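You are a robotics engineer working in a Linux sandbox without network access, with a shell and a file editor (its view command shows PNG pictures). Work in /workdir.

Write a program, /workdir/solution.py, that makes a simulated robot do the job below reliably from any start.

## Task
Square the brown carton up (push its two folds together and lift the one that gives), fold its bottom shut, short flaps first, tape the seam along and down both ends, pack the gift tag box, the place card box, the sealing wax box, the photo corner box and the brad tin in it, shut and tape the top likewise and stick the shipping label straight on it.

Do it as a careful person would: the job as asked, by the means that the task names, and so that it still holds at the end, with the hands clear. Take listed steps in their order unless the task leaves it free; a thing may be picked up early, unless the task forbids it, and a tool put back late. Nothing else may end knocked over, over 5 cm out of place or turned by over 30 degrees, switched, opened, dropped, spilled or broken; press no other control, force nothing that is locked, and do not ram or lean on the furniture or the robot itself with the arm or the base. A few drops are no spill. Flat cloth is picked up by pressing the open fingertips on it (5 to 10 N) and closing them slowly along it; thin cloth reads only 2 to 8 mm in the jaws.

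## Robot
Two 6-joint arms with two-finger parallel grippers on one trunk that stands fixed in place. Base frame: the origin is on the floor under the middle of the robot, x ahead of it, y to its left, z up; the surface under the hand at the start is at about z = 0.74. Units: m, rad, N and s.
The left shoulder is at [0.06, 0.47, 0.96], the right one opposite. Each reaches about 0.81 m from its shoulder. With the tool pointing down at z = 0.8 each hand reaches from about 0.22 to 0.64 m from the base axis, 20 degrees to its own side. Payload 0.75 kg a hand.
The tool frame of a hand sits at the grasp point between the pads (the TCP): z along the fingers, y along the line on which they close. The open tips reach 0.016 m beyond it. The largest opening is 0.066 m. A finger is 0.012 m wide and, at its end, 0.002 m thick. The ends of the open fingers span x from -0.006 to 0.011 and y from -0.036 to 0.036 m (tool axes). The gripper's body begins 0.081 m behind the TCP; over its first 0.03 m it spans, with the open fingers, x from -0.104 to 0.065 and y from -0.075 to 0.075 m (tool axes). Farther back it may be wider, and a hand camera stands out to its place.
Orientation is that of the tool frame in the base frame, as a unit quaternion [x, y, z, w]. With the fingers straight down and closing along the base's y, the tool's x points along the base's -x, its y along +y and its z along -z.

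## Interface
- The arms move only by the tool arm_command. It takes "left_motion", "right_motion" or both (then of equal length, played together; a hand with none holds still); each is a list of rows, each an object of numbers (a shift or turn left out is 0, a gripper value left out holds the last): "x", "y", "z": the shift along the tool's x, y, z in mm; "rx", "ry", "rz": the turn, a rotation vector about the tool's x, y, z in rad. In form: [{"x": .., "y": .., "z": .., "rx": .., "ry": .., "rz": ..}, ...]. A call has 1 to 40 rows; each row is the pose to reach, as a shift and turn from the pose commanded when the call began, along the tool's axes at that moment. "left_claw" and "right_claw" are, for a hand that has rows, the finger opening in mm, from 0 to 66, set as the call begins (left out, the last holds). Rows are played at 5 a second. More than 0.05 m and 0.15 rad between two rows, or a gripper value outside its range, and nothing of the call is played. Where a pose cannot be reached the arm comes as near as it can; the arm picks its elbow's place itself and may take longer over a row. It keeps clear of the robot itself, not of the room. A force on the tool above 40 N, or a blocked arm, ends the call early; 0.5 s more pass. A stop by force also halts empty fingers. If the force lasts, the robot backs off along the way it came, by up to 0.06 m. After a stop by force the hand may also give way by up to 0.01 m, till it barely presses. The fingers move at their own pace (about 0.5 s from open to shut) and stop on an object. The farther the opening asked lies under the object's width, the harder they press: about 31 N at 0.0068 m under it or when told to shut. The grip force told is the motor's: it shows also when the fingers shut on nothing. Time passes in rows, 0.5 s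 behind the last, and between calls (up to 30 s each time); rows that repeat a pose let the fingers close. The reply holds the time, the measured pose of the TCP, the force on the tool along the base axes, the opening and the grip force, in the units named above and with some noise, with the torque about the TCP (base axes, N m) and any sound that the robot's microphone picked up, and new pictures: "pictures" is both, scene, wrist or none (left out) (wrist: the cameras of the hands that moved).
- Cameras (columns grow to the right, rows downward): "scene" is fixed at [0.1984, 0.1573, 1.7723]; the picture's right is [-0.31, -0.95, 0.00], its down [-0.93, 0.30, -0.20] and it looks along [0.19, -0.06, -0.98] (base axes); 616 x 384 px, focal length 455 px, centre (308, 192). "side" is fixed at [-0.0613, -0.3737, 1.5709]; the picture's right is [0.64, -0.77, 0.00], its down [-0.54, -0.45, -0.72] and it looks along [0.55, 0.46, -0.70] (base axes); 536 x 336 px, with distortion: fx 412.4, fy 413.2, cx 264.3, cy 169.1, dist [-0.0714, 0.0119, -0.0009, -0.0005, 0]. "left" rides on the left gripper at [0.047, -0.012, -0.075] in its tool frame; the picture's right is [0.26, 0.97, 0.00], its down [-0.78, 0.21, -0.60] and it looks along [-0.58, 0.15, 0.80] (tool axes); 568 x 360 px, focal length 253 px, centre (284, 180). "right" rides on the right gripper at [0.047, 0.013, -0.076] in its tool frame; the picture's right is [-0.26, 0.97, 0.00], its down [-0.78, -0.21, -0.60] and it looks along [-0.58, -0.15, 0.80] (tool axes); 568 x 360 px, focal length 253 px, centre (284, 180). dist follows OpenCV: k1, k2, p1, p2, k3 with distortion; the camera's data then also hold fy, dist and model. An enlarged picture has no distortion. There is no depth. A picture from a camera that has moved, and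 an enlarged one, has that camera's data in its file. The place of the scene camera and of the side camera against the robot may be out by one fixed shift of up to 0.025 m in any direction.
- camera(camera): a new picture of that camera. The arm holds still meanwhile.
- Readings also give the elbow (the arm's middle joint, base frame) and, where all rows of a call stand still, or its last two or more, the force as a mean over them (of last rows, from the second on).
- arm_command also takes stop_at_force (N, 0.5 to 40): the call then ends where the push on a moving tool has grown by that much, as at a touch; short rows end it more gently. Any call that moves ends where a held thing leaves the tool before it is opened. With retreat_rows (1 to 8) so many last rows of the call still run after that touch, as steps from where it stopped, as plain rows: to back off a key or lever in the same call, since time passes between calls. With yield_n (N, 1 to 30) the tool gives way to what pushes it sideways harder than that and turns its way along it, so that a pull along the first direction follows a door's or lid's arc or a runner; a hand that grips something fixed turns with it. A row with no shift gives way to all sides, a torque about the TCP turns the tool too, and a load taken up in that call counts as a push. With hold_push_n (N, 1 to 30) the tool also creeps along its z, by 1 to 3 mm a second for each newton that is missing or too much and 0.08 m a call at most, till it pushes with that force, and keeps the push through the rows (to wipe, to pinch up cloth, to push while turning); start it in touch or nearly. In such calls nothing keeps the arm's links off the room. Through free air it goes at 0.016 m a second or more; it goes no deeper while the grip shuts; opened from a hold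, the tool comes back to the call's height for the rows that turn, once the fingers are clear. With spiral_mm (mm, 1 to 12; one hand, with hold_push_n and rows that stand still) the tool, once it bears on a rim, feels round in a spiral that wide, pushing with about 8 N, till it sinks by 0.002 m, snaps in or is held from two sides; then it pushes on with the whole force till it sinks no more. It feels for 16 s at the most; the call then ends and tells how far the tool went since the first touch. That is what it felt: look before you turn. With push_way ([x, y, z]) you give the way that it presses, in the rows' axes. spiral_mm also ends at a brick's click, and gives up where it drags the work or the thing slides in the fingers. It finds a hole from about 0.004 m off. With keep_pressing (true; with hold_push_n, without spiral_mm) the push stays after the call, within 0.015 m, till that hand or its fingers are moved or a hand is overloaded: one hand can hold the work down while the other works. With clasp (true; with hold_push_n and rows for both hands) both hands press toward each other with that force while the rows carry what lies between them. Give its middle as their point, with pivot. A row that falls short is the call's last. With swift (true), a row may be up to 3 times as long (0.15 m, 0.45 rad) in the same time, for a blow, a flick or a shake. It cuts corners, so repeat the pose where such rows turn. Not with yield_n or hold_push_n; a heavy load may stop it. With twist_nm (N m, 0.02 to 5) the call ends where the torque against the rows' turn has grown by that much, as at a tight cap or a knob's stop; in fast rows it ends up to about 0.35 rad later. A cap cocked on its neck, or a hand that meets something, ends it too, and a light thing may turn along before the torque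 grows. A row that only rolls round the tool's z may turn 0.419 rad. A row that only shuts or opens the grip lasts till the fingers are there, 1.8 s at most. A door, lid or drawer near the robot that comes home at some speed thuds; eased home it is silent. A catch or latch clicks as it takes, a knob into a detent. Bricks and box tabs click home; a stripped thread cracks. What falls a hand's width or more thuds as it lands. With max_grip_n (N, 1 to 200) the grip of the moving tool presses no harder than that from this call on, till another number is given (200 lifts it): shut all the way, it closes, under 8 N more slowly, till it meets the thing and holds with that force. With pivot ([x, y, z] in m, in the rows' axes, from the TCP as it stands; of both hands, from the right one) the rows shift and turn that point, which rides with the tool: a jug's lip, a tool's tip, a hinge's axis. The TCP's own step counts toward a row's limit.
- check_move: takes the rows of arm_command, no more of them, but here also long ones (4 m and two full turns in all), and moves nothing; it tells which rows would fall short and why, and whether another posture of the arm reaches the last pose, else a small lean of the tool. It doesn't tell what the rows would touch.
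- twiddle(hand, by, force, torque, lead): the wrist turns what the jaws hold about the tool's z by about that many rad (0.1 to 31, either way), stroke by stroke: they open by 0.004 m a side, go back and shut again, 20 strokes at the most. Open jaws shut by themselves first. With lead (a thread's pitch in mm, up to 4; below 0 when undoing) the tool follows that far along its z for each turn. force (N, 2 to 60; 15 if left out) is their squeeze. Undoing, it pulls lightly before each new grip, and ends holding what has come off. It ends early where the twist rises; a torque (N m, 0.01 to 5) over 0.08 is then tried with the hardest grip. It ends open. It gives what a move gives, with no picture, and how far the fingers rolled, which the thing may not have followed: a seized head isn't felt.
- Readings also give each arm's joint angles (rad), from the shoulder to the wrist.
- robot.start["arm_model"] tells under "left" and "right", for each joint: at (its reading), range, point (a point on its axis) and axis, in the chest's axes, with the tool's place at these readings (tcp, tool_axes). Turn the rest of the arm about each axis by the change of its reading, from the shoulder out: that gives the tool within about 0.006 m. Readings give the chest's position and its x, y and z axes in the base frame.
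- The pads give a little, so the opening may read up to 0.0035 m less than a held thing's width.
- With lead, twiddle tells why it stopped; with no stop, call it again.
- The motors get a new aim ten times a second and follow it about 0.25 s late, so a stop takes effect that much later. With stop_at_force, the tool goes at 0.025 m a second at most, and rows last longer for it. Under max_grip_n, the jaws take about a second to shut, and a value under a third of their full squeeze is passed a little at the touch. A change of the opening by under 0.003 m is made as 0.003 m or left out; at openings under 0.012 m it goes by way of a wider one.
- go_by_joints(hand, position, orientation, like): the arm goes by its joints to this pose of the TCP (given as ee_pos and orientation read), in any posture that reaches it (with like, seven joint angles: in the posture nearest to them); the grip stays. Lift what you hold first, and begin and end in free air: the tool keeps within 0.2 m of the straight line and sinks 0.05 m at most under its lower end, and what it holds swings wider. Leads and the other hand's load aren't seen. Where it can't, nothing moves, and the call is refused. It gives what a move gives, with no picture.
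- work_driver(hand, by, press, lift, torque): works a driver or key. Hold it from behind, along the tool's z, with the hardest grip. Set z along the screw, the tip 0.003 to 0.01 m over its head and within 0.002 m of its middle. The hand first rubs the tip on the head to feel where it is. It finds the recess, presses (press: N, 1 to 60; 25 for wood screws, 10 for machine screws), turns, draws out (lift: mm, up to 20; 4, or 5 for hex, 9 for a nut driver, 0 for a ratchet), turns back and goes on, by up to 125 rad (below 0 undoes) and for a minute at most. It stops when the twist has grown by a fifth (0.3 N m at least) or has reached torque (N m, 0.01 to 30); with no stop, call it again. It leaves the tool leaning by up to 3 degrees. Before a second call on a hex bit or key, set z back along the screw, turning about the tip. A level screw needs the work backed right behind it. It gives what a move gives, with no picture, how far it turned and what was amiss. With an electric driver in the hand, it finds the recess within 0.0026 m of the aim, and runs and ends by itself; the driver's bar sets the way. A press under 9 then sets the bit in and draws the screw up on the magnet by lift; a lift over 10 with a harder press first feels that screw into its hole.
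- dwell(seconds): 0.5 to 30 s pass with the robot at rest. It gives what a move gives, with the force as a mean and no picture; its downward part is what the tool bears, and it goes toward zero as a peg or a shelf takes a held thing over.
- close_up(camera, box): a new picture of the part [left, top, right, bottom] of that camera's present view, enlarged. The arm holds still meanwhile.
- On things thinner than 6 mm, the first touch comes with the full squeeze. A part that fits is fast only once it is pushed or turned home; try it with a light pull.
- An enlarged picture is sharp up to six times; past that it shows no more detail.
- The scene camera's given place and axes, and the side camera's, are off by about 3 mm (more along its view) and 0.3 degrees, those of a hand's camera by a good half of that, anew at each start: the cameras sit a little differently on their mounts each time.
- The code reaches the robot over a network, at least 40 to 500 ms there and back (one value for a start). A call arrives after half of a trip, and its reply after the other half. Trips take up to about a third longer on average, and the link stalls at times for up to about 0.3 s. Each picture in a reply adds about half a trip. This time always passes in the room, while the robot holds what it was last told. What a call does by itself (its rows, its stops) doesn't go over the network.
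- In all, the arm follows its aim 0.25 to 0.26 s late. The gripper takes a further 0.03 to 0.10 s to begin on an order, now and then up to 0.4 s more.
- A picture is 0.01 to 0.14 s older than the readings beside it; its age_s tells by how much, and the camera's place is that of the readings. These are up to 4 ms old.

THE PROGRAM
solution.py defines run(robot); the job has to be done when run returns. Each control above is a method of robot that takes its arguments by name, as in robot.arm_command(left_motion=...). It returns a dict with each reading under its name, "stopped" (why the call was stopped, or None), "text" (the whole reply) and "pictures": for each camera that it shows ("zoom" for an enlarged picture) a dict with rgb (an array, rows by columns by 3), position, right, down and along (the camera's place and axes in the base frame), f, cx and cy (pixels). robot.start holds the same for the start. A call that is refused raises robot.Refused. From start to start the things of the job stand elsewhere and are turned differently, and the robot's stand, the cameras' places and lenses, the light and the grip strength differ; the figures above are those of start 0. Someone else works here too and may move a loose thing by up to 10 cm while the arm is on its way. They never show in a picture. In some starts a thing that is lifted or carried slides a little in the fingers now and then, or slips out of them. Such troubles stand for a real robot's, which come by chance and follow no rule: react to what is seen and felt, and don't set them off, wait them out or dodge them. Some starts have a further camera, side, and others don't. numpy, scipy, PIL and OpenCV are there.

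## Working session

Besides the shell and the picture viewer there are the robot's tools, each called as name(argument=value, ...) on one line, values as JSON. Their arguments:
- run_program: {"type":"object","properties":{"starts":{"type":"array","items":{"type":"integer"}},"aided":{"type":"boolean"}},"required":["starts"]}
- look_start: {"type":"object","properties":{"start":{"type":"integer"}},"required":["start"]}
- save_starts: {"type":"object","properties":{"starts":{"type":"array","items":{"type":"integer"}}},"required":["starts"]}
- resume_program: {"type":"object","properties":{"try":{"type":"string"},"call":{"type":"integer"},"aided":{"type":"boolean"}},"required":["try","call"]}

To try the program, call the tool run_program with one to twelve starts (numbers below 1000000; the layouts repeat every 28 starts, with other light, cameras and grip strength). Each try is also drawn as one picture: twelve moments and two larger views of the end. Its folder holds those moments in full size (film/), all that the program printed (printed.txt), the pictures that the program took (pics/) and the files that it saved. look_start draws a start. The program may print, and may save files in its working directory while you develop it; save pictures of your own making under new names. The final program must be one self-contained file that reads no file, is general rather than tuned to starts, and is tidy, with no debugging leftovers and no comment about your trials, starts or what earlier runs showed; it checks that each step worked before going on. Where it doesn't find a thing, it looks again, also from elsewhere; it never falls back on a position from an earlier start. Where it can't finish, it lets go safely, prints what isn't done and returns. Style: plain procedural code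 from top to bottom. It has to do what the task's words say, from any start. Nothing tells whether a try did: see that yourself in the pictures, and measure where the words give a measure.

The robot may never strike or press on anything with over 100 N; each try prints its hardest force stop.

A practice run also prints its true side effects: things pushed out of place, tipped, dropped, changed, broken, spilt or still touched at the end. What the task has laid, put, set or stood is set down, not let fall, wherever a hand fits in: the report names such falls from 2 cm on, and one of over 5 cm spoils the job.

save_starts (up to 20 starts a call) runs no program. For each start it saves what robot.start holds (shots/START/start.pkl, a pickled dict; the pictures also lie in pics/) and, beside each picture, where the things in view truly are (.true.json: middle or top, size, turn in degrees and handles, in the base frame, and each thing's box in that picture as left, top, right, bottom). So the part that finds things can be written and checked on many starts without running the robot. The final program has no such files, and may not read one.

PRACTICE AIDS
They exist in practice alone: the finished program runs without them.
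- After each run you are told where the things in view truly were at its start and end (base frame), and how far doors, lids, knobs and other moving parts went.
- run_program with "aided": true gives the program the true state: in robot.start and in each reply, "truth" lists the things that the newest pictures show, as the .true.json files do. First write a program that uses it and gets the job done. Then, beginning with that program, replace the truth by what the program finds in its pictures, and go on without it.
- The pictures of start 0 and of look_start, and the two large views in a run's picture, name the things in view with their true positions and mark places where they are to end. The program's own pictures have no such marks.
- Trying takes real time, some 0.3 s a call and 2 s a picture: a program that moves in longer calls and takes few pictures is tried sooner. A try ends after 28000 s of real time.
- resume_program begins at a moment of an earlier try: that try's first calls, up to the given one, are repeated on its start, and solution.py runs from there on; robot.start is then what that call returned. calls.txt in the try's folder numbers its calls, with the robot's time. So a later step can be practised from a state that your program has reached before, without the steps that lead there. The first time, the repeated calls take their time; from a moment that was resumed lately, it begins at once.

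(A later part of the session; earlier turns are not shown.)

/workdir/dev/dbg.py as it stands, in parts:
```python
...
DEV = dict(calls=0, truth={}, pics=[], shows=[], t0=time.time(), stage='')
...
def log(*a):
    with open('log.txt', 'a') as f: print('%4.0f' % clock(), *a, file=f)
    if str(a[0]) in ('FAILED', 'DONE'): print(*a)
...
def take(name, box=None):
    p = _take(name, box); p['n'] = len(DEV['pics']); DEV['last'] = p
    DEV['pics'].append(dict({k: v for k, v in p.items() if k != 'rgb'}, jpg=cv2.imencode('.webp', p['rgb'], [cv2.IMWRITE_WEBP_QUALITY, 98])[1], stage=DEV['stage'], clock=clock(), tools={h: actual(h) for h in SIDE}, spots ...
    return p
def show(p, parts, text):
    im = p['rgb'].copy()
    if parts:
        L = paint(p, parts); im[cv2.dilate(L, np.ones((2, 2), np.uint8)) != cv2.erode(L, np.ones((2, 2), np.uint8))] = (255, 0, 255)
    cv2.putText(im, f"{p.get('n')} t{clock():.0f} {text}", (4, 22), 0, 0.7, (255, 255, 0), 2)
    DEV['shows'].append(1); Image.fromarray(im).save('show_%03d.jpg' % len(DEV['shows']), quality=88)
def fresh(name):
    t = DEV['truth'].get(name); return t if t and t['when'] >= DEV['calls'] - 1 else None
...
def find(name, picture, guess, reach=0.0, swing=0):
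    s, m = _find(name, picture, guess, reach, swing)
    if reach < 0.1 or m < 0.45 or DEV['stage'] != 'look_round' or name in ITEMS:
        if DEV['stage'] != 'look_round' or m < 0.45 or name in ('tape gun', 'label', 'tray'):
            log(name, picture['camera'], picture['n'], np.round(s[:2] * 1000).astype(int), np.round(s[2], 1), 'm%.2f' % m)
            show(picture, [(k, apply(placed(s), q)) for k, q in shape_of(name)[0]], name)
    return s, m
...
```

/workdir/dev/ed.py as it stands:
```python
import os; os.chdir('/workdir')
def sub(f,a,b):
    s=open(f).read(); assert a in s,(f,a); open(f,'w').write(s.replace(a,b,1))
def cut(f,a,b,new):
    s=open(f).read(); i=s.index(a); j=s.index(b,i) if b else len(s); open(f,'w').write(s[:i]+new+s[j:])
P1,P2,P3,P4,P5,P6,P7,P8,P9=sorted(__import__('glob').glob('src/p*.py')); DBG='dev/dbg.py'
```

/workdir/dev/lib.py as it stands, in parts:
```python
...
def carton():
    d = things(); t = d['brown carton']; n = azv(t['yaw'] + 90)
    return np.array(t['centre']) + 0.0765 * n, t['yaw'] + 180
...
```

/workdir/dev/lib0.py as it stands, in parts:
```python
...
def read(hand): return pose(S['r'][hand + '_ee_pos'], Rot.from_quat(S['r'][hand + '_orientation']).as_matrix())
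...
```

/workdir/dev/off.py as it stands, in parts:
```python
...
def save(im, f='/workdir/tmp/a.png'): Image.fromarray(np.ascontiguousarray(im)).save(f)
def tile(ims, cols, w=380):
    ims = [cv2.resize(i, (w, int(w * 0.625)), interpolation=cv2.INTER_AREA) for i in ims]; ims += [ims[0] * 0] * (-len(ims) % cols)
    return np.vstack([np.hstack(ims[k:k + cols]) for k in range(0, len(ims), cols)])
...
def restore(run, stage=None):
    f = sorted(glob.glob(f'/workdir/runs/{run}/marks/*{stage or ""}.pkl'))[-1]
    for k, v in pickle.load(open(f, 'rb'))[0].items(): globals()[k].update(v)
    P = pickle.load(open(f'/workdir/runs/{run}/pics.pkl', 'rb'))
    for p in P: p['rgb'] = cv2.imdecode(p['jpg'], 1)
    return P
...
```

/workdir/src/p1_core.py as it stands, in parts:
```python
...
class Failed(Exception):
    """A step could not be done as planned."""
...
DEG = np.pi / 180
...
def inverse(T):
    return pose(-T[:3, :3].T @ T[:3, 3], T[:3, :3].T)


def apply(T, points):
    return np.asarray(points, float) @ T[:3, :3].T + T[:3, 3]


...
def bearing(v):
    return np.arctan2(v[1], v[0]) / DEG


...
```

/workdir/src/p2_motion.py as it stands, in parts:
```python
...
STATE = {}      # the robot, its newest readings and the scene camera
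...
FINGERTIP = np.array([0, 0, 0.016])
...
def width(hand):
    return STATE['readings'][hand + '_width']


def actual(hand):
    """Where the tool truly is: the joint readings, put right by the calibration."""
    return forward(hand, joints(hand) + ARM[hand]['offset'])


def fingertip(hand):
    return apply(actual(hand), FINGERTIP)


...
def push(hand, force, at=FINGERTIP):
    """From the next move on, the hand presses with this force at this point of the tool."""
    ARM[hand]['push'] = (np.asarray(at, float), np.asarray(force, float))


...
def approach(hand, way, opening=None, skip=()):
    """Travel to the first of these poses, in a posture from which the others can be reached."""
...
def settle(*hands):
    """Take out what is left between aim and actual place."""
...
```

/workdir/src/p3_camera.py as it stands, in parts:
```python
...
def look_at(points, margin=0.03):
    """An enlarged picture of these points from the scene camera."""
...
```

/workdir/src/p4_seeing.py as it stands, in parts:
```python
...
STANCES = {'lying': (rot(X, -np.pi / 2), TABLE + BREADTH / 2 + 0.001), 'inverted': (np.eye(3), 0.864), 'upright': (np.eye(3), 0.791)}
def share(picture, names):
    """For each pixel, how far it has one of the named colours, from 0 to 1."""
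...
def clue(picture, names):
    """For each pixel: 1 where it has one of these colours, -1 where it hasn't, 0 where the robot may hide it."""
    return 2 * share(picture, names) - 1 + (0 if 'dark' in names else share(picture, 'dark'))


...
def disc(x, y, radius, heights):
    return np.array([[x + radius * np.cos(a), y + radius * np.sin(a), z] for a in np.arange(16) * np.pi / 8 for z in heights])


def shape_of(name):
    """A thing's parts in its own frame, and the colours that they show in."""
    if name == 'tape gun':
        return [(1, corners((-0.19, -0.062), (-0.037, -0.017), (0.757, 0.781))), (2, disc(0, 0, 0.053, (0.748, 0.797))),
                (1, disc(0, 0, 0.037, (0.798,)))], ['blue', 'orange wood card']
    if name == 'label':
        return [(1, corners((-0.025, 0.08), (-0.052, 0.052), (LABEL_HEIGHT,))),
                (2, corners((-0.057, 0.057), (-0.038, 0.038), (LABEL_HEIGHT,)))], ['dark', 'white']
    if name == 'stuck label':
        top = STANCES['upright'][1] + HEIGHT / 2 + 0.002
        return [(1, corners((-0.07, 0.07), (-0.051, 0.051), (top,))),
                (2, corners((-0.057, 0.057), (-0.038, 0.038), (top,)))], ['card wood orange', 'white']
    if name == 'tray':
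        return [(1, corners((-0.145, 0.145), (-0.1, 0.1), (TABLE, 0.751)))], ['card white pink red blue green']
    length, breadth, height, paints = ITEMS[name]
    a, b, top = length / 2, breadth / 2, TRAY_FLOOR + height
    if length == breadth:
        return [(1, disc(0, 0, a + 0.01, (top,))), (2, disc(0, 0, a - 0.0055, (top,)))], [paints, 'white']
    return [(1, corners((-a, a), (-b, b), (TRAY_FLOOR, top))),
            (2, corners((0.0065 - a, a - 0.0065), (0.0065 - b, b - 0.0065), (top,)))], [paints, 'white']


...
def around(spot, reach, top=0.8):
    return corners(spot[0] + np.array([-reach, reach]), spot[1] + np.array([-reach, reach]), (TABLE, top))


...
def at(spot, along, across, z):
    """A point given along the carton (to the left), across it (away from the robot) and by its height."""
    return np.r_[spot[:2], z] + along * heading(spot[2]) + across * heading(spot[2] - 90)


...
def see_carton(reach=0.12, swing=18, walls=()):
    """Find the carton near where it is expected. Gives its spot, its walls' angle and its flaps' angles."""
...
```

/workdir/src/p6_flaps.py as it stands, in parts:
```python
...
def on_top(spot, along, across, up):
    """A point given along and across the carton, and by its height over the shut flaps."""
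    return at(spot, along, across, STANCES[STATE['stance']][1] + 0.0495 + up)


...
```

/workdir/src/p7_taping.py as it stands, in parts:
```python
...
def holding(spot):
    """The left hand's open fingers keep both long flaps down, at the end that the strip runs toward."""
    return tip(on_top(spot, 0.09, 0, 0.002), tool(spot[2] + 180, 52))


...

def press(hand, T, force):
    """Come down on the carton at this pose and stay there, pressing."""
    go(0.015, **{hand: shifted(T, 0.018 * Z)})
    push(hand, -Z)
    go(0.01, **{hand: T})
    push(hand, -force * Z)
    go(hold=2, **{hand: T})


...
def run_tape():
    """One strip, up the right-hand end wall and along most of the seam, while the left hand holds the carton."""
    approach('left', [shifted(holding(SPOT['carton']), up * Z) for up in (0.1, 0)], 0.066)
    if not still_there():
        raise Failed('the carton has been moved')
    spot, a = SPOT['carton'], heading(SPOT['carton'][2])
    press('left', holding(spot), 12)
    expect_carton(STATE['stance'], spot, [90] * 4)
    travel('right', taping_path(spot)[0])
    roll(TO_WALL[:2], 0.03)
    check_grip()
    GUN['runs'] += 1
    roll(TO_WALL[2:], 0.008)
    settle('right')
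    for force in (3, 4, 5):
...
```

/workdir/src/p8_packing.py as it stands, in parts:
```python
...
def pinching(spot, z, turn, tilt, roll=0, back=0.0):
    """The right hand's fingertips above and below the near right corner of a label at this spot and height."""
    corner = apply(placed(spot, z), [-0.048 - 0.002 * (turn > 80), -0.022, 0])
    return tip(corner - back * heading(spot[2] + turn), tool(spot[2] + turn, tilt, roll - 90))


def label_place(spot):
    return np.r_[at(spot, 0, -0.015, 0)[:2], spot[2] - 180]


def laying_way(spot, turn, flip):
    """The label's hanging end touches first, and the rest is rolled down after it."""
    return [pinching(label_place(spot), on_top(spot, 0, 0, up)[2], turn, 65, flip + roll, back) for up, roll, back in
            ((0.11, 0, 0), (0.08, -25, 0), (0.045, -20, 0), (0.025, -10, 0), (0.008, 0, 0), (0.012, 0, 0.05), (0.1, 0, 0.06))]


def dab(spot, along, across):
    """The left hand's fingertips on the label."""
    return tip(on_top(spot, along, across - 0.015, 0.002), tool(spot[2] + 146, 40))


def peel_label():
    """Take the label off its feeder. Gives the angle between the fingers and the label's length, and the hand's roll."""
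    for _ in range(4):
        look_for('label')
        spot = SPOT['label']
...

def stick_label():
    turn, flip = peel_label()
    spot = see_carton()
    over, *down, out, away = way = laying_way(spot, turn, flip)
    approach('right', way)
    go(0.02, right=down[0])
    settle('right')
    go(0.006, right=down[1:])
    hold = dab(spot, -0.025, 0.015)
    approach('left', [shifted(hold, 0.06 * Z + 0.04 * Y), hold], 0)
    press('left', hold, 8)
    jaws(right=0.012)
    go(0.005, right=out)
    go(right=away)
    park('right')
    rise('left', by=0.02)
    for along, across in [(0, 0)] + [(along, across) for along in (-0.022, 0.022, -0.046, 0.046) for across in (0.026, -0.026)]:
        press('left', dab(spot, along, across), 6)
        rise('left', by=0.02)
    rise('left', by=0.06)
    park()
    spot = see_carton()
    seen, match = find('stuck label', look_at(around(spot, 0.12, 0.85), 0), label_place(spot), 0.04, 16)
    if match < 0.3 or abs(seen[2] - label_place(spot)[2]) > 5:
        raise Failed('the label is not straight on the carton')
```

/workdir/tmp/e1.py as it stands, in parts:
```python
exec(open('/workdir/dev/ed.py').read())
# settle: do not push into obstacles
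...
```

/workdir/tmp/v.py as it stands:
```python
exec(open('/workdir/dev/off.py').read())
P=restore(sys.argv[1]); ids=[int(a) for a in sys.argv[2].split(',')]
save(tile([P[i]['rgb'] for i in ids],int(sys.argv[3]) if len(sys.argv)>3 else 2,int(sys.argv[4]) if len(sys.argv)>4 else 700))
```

View /workdir/tmp/a.png

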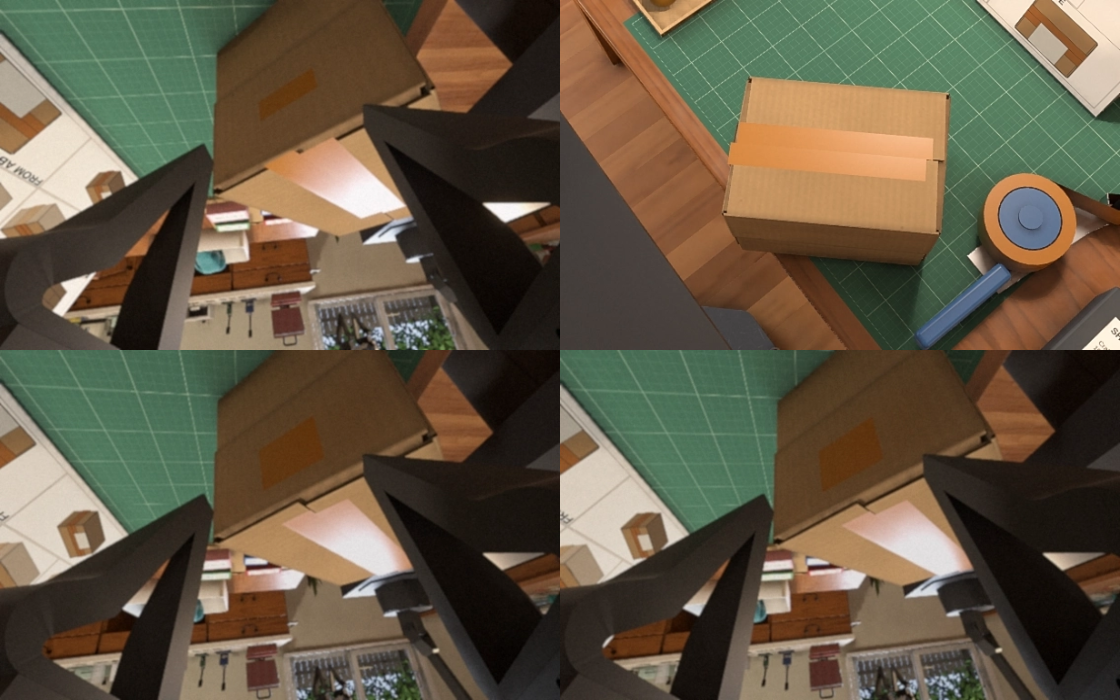

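```bash
cd /workdir && grep -A16 "MARK stick_label" runs/116_start9/log.txt | cut -c1-110; python3 - <<'E'
exec(open('/workdir/dev/off.py').read())
P=restore('116_start9'); ids=[p['n'] for p in P if p['stage']=='stick_label']; print(ids[:12])
save(tile([P[i]['rgb'] for i in (ids[3],ids[4],ids[6],ids[8],ids[11],ids[-1])],3,450))
E
```

```text
1378 MARK stick_label call 800 real 874
1378 label scene 213 [ 458 -489] -19.8 m0.76
1378 label scene 214 [ 458 -489] -20.2 m0.76
1387 label scene 215 [ 457 -489] -20.0 m0.75
1387 label scene 216 [ 458 -489] -20.2 m0.76
1396 carton 217 upright [416  10] 138.2 [92 90 90 79 90] m0.97 d [0 0] 
1480 carton 218 upright [408  21] 138.7 [92 90 90 77 90] m0.61 d [-8 11] 
1480 stuck label scene 219 [389   6] -46.8 m0.82
1480 FAILED stick_label stick_label Failed the label is not straight on the carton ['stick_label:2057']
1482 label scene 220 [ 462 -480] -20.2 m0.32
1482 label scene 221 [ 461 -485] -20.2 m0.32
1490 label scene 222 [ 459 -490] -24.2 m0.29
1490 label scene 223 [ 464 -478] -20.2 m0.32
1502 carton 224 upright [408  21] 138.7 [92 90 90 76 90] m0.61 d [0 0] 
1585 carton 225 upright [398  32] 138.7 [92 90 90 79 90] m0.59 d [-9 11] 
1585 stuck label scene 226 [380  17] -46.8 m0.81
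1585 FAILED stick_label stick_label Failed the label is not straight on the carton ['stick_label:2057']
[213, 214, 215, 216, 217, 218, 219, 220, 221, 222, 223, 224]
```

View /workdir/tmp/a.png

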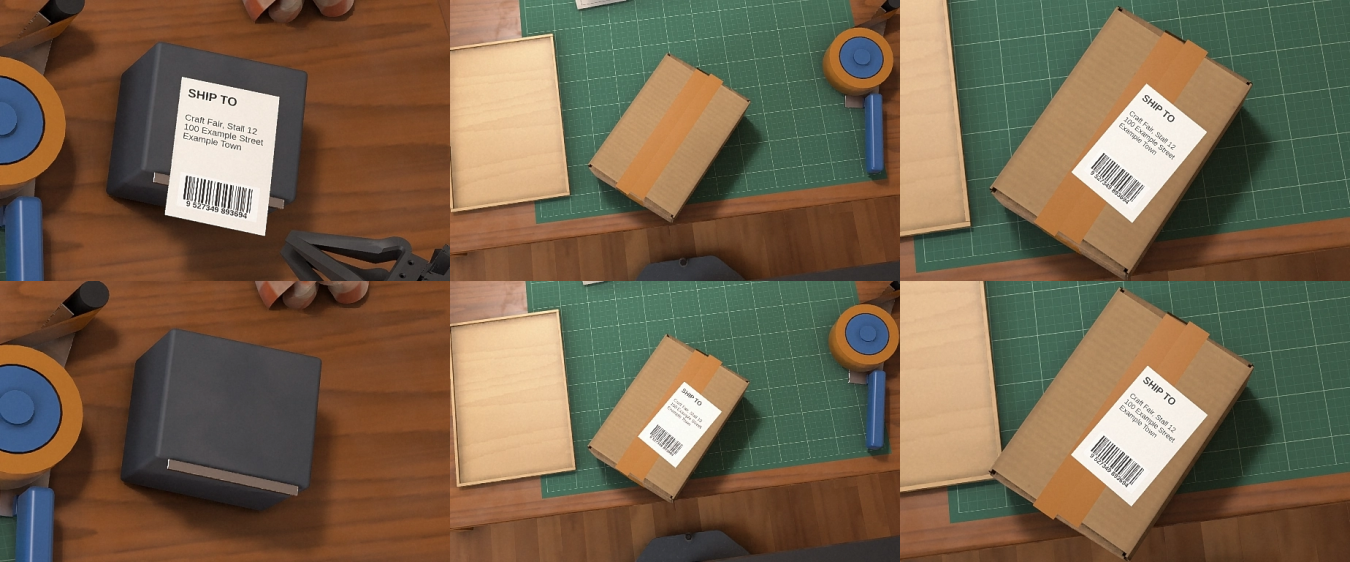

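```bash
cd /workdir && cat > tmp/extra.py <<'E'
def lab(tag, wrist=False):
    T = actual('right'); p = look_at(np.array([fingertip('right')]), 0.13); t = fresh('shipping label'); show(p, None, tag)
    DEV['pics'][-1]['label'] = t
    log(tag, p['n'], t and (np.round(apply(inverse(T), t['centre']) * 1000), t['yaw'], t['size'], np.round(t['centre'], 3)), 'hand %.1f' % bearing(T[:3, 2]), 'w%.1f' % (width('right') * 1000))
    if wrist: show(take('right'), None, tag)
_go = go
def experiment():
    global go
    def go(*a, **k):
        _go(*a, **k)
        if width('right') < 0.005: lab('go', True)
    turn, flip = peel_label(); go = _go
    spot = see_carton()
    over, *down, out, away = way = laying_way(spot, turn, flip)
    approach('right', way); lab('over', True)
    go(0.02, right=down[0]); settle('right'); lab('d0', True)
    for d in down[1:]: go(0.006, right=d); lab('d')
    log('want', label_place(spot)[2], turn, flip)
E
./mk
```

```text
(no output)
```

resume_program(try="116_start9", call=800, aided=true)

```text
start 9: the program ran to its end; ended at 1415 s after 31 calls; force stops 0; side effects: ship label is still touched; picture: runs/117_start9/film.png
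truly, at the start (base frame, m): brown carton middle [0.45, 0.024, 0.742], turned -93.0 degrees; gift tag box middle [0.578, 0.337, 0.759], turned -92.0 degrees; brown carton inside top [0.408, 0.027, 0.818], turned -93.0 degrees; place card box middle [0.579, 0.247, 0.76], turned -86.0 degrees; sealing wax box middle [0.443, 0.334, 0.757], turned -86.0 degrees; photo corner box middle [0.469, 0.245, 0.758], turned -92.0 degrees; brad tin middle [0.389, 0.243, 0.756], turned -89.0 degrees; shipping label middle [0.456, -0.488, 0.815], turned -110.0 degrees; brown carton back bottom flap middle [0.356, -0.12, 0.751], turned to 0.0 degrees (shut 90.0, open 0.0); brown carton front bottom flap middle [0.364, 0.029, 0.742], turned to 0.0 degrees (shut 90.0, open 0.0); brown carton back wall middle [0.442, -0.125, 0.751], turned to 178.0 degrees (shut 90.0, open 0.0); brown carton left bottom flap middle [0.37, 0.064, 0.748], turned to 0.0 degrees (shut 90.0, open 0.0); brown carton left wall middle [0.452, 0.06, 0.748], turned to 2.0 degrees (shut 90.0, open 0.0); order tray middle [0.493, 0.29, 0.745], turned -89.0 degrees; brown carton back top flap middle [0.528, -0.13, 0.751], turned to 0.0 degrees (shut 90.0, open 0.0); brown carton front top flap middle [0.536, 0.02, 0.742], turned to 0.0 degrees (shut 90.0, open 0.0)
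truly, at the end (base frame, m): brown carton middle [0.464, 0.07, 0.79], turned -41.0 degrees; gift tag box middle [0.393, 0.012, 0.76], turned 140.0 degrees; brown carton inside top [0.413, 0.012, 0.748], turned -41.0 degrees; place card box middle [0.412, 0.005, 0.787], turned 141.0 degrees; sealing wax box middle [0.429, -0.02, 0.758], turned 140.0 degrees; photo corner box middle [0.43, 0.023, 0.815], turned 140.0 degrees; brad tin middle [0.399, -0.02, 0.813], turned 141.0 degrees; shipping label middle [0.397, -0.001, 0.848], turned -138.0 degrees; brown carton left top flap middle [0.361, 0.06, 0.83], turned to 96.4 degrees (shut 90.0, open 0.0); brown carton back top flap middle [0.393, -0.021, 0.838], turned to 90.3 degrees (shut 90.0, open 0.0); brown carton back wall middle [0.368, -0.05, 0.79], turned to 92.6 degrees (shut 90.0, open 0.0); brown carton left wall middle [0.331, 0.084, 0.79], turned to 87.4 degrees (shut 90.0, open 0.0); brown carton front top flap middle [0.439, 0.041, 0.838], turned to 90.5 degrees (shut 90.0, open 0.0); brown carton left bottom flap middle [0.361, 0.06, 0.745], turned to 89.8 degrees (shut 90.0, open 0.0); brown carton back bottom flap middle [0.393, -0.021, 0.742], turned to 90.1 degrees (shut 90.0, open 0.0); brown carton right top flap middle [0.47, -0.04, 0.833], turned to 91.6 degrees (shut 90.0, open 0.0)
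truly, parts that move: brown carton back bottom flap turns from 90 (shut) to 0 (open) degrees: 0 at the start, -1.4 to 90.5 on the way, 90.1 at the end; brown carton front bottom flap turns from 90 (shut) to 0 (open) degrees: 0 at the start, -1.5 to 90.4 on the way, 90.1 at the end; brown carton back wall turns from 90 (shut) to 0 (open) degrees: 178 at the start, 55.2 to 178 on the way, 92.6 at the end; brown carton left bottom flap turns from 90 (shut) to 0 (open) degrees: 0 at the start, 0 to 161.5 on the way, 89.8 at the end; brown carton left wall turns from 90 (shut) to 0 (open) degrees: 2 at the start, 2 to 124.8 on the way, 87.4 at the end; brown carton back top flap turns from 90 (shut) to 0 (open) degrees: 0 at the start, -0.2 to 90.4 on the way, 90.3 at the end; brown carton front top flap turns from 90 (shut) to 0 (open) degrees: 0 at the start, -0.2 to 90.5 on the way, 90.5 at the end; brown carton left top flap turns from 90 (shut) to 0 (open) degrees: 0 at the start, 0 to 161.9 on the way, 96.4 at the end
```

```bash
cd /workdir && tail -12 runs/117_start9/log.txt | cut -c1-190; python3 tmp/v.py 117_start9 4,7,9,5,10,13 3 450
```

```text
1379 label scene 0 [ 458 -489] -19.8 m0.83
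1379 label scene 1 [ 459 -490] -20.0 m0.69
1387 label scene 2 [ 457 -489] -20.0 m0.64
1387 label scene 3 [ 458 -489] -20.2 m0.70
1397 go 4 (array([28., 13., 53.]), -106.0, [0.076, 0.114, 0.0], array([ 0.466, -0.499,  0.989])) hand 45.1 w0.0
1397 carton 6 upright [415  10] 138.2 [92 90 90 81 90] m0.97 d [0 0] 
1403 over 7 (array([30., 14., 49.]), -135.0, [0.076, 0.114, 0.0], array([ 0.389, -0.003,  0.904])) hand 22.1 w0.0
1409 d0 9 (array([30., 12., 47.]), -137.0, [0.076, 0.114, 0.0], array([ 0.394, -0.002,  0.91 ])) hand 23.6 w0.0
1411 d 11 (array([31.,  9., 46.]), -136.0, [0.076, 0.114, 0.0], array([ 0.393, -0.002,  0.874])) hand 23.6 w0.0
1413 d 12 (array([30.,  1., 50.]), -135.0, [0.076, 0.114, 0.0], array([0.397, 0.   , 0.857])) hand 23.2 w0.0
1415 d 13 (array([ 31., -14.,  46.]), -138.0, [0.076, 0.114, 0.0], array([ 0.397, -0.001,  0.848])) hand 23.3 w0.0
1415 want -41.77242461106829 65 0Traceback (most recent call last):
  File "/workdir/tmp/v.py", line 2, in <module>
    P=restore(sys.argv[1]); ids=[int(a) for a in sys.argv[2].split(',')]
  File "<string>", line 40, in restore
IndexError: list index out of range
```

View /workdir/tmp/a.png

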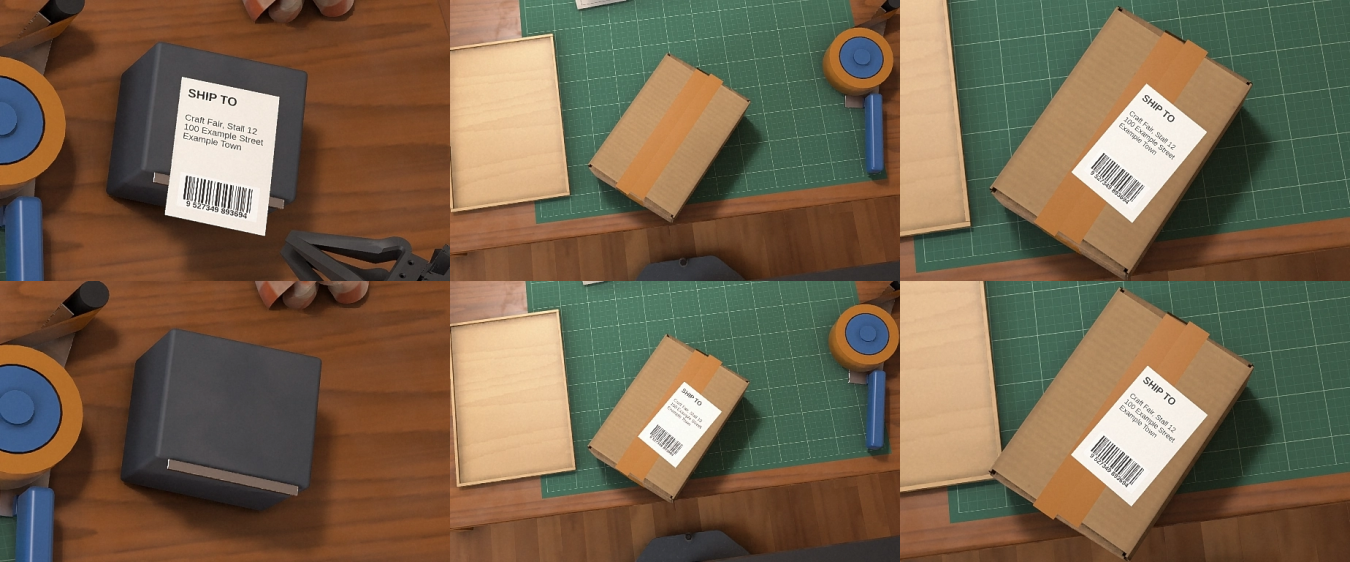

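```bash
cd /workdir && python3 - <<'E'
exec(open('/workdir/dev/ed.py').read())
sub('/workdir/dev/off.py', """    f = sorted(glob.glob(f'/workdir/runs/{run}/marks/*{stage or ""}.pkl'))[-1]
""", """    f = (sorted(glob.glob(f'/workdir/runs/{run}/marks/*{stage or ""}.pkl')) or [open(f'/workdir/runs/{run}/log.txt').readline().split()[2]])[-1]
""")
E
python3 tmp/v.py 117_start9 4,7,9,5,10,13 3 450 && echo ok
```

```text
ok
```

View /workdir/tmp/a.png

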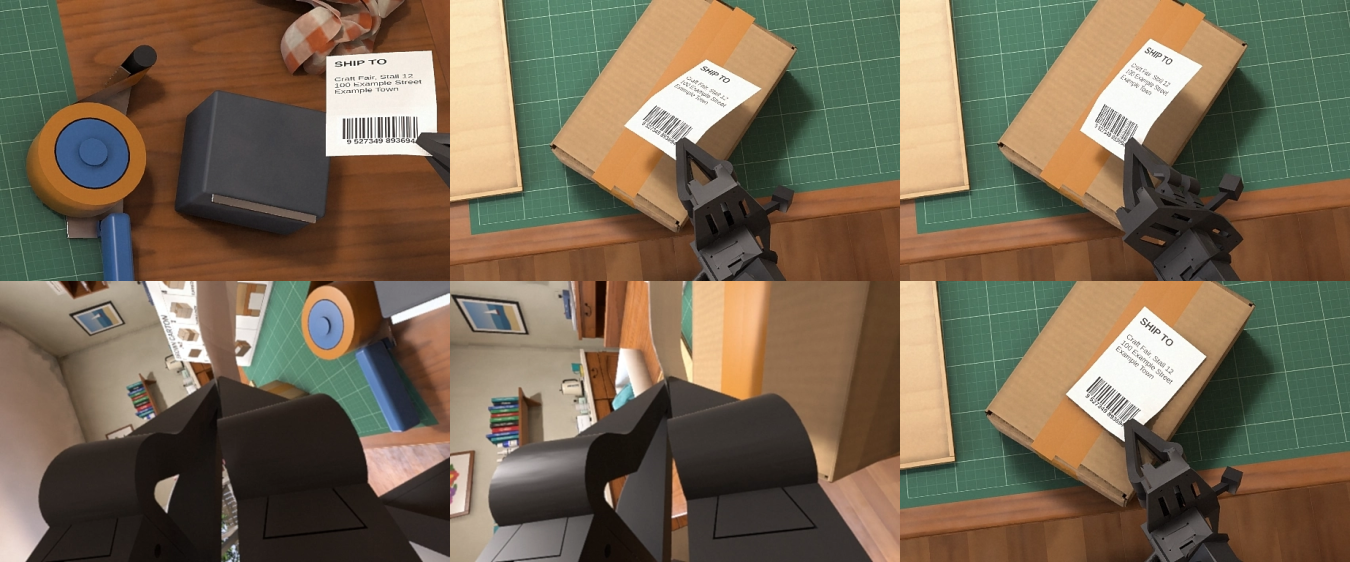

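```bash
cd /workdir && cat > tmp/l4.py <<'E'
exec(open('/workdir/dev/off.py').read())
P=restore('117_start9')
for i in (7,9,11,12,13):
    p=P[i]; T=p['tools']['right']; print(i,np.round(apply(T,FINGERTIP)*1000),'tilt %.1f'%(np.arccos(-T[2,2])/DEG),'xz %.1f'%(np.arcsin(T[2,0])/DEG),p['label']['yaw']+90, p['label']['centre'])
    c=p['spots']['carton']; STANCES['upright']=(np.eye(3),p['label']['centre'][2]-0.05)
    print('   ',find('stuck label',p,label_place(c),0.03,16))
E
python3 tmp/l4.py; cat runs/117_start9/moves.txt | tail -9 | cut -c1-80
```

```text
7 [356.  16. 930.] tilt 63.7 xz 1.8 -45.0 [0.389, -0.003, 0.904]
    (array([  0.3904,  -0.0026, -48.0224]), np.float64(0.5284321654735683))
9 [354.  16. 921.] tilt 65.1 xz 22.2 -47.0 [0.394, -0.002, 0.91]
    (array([  0.3939,  -0.0027, -33.7724]), np.float64(0.5505817141042647))
11 [354.  16. 885.] tilt 64.9 xz 17.9 -46.0 [0.393, -0.002, 0.874]
    (array([  0.3912,  -0.0053, -41.7724]), np.float64(0.5634711549419917))
12 [355.  15. 868.] tilt 64.9 xz 9.0 -45.0 [0.397, 0.0, 0.857]
    (array([  0.3941,  -0.0031, -41.7724]), np.float64(0.6817259576172138))
13 [355.  14. 848.] tilt 64.9 xz 0.2 -48.0 [0.397, -0.001, 0.848]
    (array([  0.3957,  -0.0014, -47.7724]), np.float64(0.7927637122906279))
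1391.5 811 r [ 407 -494  815] err [1.4 0.1 5.4] push [0. 0. 0.] F [-6.  0.  2.] 
1396.7 812 r [ 426 -501 1015] err [-0.8  0.2 -0.6] push [0. 0. 0.] F [ 0.  0. -7
1406.0 820 r [355  15 921] err [-2.  -0.8 -7. ] push [0. 0. 0.] F [ 0. -0.  4.] 
1406.9 821 r [355  15 921] err [-0.1 -1.6 -0.8] push [0. 0. 0.] F [ 0. -2. -7.] 
1407.8 822 r [355  15 921] err [0.1 1.5 3.2] push [0. 0. 0.] F [-1. -1. -5.] w0.
1408.7 823 r [355  15 921] err [-0.6  1.8  1. ] push [0. 0. 0.] F [-0.  2.  2.] 
1411.4 826 r [355  15 886] err [-0.8  1.7 -0.5] push [0. 0. 0.] F [0. 2. 3.] w0.
1413.3 828 r [355  15 866] err [-0.2  0.3  2.1] push [0. 0. 0.] F [0. 3. 4.] w0.
1415.0 830 r [355  15 849] err [-0.5 -0.1 -0.3] push [0. 0. 0.] F [-1. -5.  4.] 
```

```bash
cd /workdir && cat > tmp/e2.py <<'E'
exec(open('/workdir/dev/ed.py').read())
# tipping: the left hand pushes back
sub(P7, '''def press(hand, T, force):
    """Come down on the carton at this pose and stay there, pressing."""''', '''def press(hand, T, force, sideways=0):
    """Come down on the carton at this pose and stay there, pressing."""''')
sub(P7, "    push(hand, -force * Z)\n", "    push(hand, sideways - force * Z)\n")
sub(P7, "press('left', holding(spot), 12)", "press('left', holding(spot), 12, -3.5 * a * (STATE['stance'] == 'inverted'))")
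# seeing
sub(P4, "(1, disc(0, 0, a + 0.01, (top,)))", "(1, disc(0, 0, a + 0.003, (top,)))")
sub(P4, "    return 2 * share(picture, names) - 1 + (0 if 'dark' in names else share(picture, 'dark'))",
        "    return 2 * share(picture, names) - 1 + (0 if 'dark' in names else share(picture, 'dark'))")
cut(P8, "def label_place(", "def dab(", '''def label_place(spot):
    return np.r_[at(spot, 0, -0.015, 0)[:2], spot[2] - 180]


def laying_way(place, turn, flip):
    """The label comes down with its hanging end held up, and is levelled as it lands. Then the open fingers are drawn off it."""
    return [pinching(place, on_top(place, 0, 0, up)[2], turn, 65, flip + roll, back) for up, roll, back in
            ((0.12, 0, 0), (0.08, -25, 0), (0.045, -20, 0), (0.025, -10, 0), (0.008, 0, 0), (0.012, 0, 0.05), (0.1, 0, 0.06))]


def label_askew(spot):
    """By how many degrees the label is turned on the carton."""
    seen, match = find('stuck label', look_at(around(spot, 0.12, 0.85), 0), label_place(spot), 0.04, 24)
    if match < 0.4:
        raise Failed('the label is not on the carton')
    return seen[2] - label_place(spot)[2]


''')
cut(P8, "def stick_label(", "    hold = dab(", '''def stick_label():
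    turn, flip = peel_label()
    spot = see_carton()
    place = label_place(spot)
    approach('right', laying_way(place, turn, flip))
    for tries in range(3):
        over, *down, out, away = laying_way(place, turn, flip)
        go(0.02, right=down[0])
        settle('right')
        go(0.006, right=down[1:])
        askew = label_askew(spot)
        log('NOTE askew', askew, (fresh('shipping label') or {}).get('yaw'), label_place(spot)[2] - 90)
        if abs(askew) < 2.5 or tries == 2:
            break
        go(0.006, right=down[-2::-1])
        place = place - askew * Z
''')
E
python3 tmp/e2.py; rm tmp/extra.py; tail -22 src/p8_packing.py; ./mk 1
```

```text
        log('NOTE askew', askew, (fresh('shipping label') or {}).get('yaw'), label_place(spot)[2] - 90)
        if abs(askew) < 2.5 or tries == 2:
            break
        go(0.006, right=down[-2::-1])
        place = place - askew * Z
    hold = dab(spot, -0.025, 0.015)
    approach('left', [shifted(hold, 0.06 * Z + 0.04 * Y), hold], 0)
    press('left', hold, 8)
    jaws(right=0.012)
    go(0.005, right=out)
    go(right=away)
    park('right')
    rise('left', by=0.02)
    for along, across in [(0, 0)] + [(along, across) for along in (-0.022, 0.022, -0.046, 0.046) for across in (0.026, -0.026)]:
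        press('left', dab(spot, along, across), 6)
        rise('left', by=0.02)
    rise('left', by=0.06)
    park()
    spot = see_carton()
    seen, match = find('stuck label', look_at(around(spot, 0.12, 0.85), 0), label_place(spot), 0.04, 16)
    if match < 0.3 or abs(seen[2] - label_place(spot)[2]) > 5:
        raise Failed('the label is not straight on the carton')
```

resume_program(try="116_start9", call=800, aided=true)

```text
start 9: the program ran to its end; ended at 1536 s after 97 calls; force stops 0; side effects: ship label on the floor; picture: runs/118_start9/film.png
truly, at the start (base frame, m): brown carton middle [0.45, 0.024, 0.742], turned -93.0 degrees; gift tag box middle [0.578, 0.337, 0.759], turned -92.0 degrees; brown carton inside top [0.408, 0.027, 0.818], turned -93.0 degrees; place card box middle [0.579, 0.247, 0.76], turned -86.0 degrees; sealing wax box middle [0.443, 0.334, 0.757], turned -86.0 degrees; photo corner box middle [0.469, 0.245, 0.758], turned -92.0 degrees; brad tin middle [0.389, 0.243, 0.756], turned -89.0 degrees; shipping label middle [0.456, -0.488, 0.815], turned -110.0 degrees; brown carton back bottom flap middle [0.356, -0.12, 0.751], turned to 0.0 degrees (shut 90.0, open 0.0); brown carton front bottom flap middle [0.364, 0.029, 0.742], turned to 0.0 degrees (shut 90.0, open 0.0); brown carton back wall middle [0.442, -0.125, 0.751], turned to 178.0 degrees (shut 90.0, open 0.0); brown carton left bottom flap middle [0.37, 0.064, 0.748], turned to 0.0 degrees (shut 90.0, open 0.0); brown carton left wall middle [0.452, 0.06, 0.748], turned to 2.0 degrees (shut 90.0, open 0.0); order tray middle [0.493, 0.29, 0.745], turned -89.0 degrees; brown carton back top flap middle [0.528, -0.13, 0.751], turned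 to 0.0 degrees (shut 90.0, open 0.0); brown carton front top flap middle [0.536, 0.02, 0.742], turned to 0.0 degrees (shut 90.0, open 0.0)
truly, at the end (base frame, m): brown carton middle [0.441, 0.086, 0.79], turned -30.0 degrees; shipping label middle [0.179, -0.525, 0.001], turned -173.0 degrees; label feeder middle [0.481, -0.497, 0.777], turned -110.0 degrees
truly, parts that move: brown carton back bottom flap turns from 90 (shut) to 0 (open) degrees: 0 at the start, 0 to 0 on the way, 0 at the end; brown carton front bottom flap turns from 90 (shut) to 0 (open) degrees: 0 at the start, 0 to 0 on the way, 0 at the end; brown carton back wall turns from 90 (shut) to 0 (open) degrees: 178 at the start, 92.6 to 178 on the way, 92.6 at the end; brown carton left bottom flap turns from 90 (shut) to 0 (open) degrees: 0 at the start, 0 to 0 on the way, 0 at the end; brown carton left wall turns from 90 (shut) to 0 (open) degrees: 2 at the start, 2 to 87.4 on the way, 87.4 at the end; brown carton back top flap turns from 90 (shut) to 0 (open) degrees: 0 at the start, 0 to 90.3 on the way, 90.2 at the end; brown carton front top flap turns from 90 (shut) to 0 (open) degrees: 0 at the start, 0 to 90.5 on the way, 90.4 at the end; brown carton right wall turns from 90 (shut) to 0 (open) degrees: 87.4 at the start, 87.4 to 87.4 on the way, 87.4 at the end
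FAILED stick_label stick_label Failed the label is not on the carton ['stick_label:2051', 'label_askew:2003']
FAILED stick_label stick_label Failed the label is not on the carton ['stick_label:2051', 'label_askew:2003']
FAILED stick_label stick_label Failed the label is not on the carton ['stick_label:2051', 'label_askew:2003']
FAILED stick_label stick_label Failed the label is not on the carton ['stick_label:2051', 'label_askew:2003']
```

```bash
cd /workdir && tail -12 runs/118_start9/log.txt | cut -c1-150
```

```text
1472 label scene 15 [ 460 -487] -23.0 m0.28
1472 label scene 16 [ 461 -487] -20.0 m0.31
1481 carton 17 upright [405  17] 149.7 [92 90 90 80 90] m0.94 d [1 0] 
1493 stuck label scene 18 [369   7] -29.0 m-0.20
1493 FAILED stick_label stick_label Failed the label is not on the carton ['stick_label:2051', 'label_askew:2003']
1501 label scene 19 [ 460 -487] -20.0 m0.30
1501 label scene 20 [ 460 -488] -20.0 m0.31
1508 label scene 21 [ 460 -487] -23.0 m0.28
1508 label scene 22 [ 461 -487] -20.0 m0.31
1517 carton 23 upright [405  17] 149.7 [92 90 90 80 90] m0.94 d [0 0] 
1528 stuck label scene 24 [372   6] -30.3 m-0.21
1528 FAILED stick_label stick_label Failed the label is not on the carton ['stick_label:2051', 'label_askew:2003']
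```

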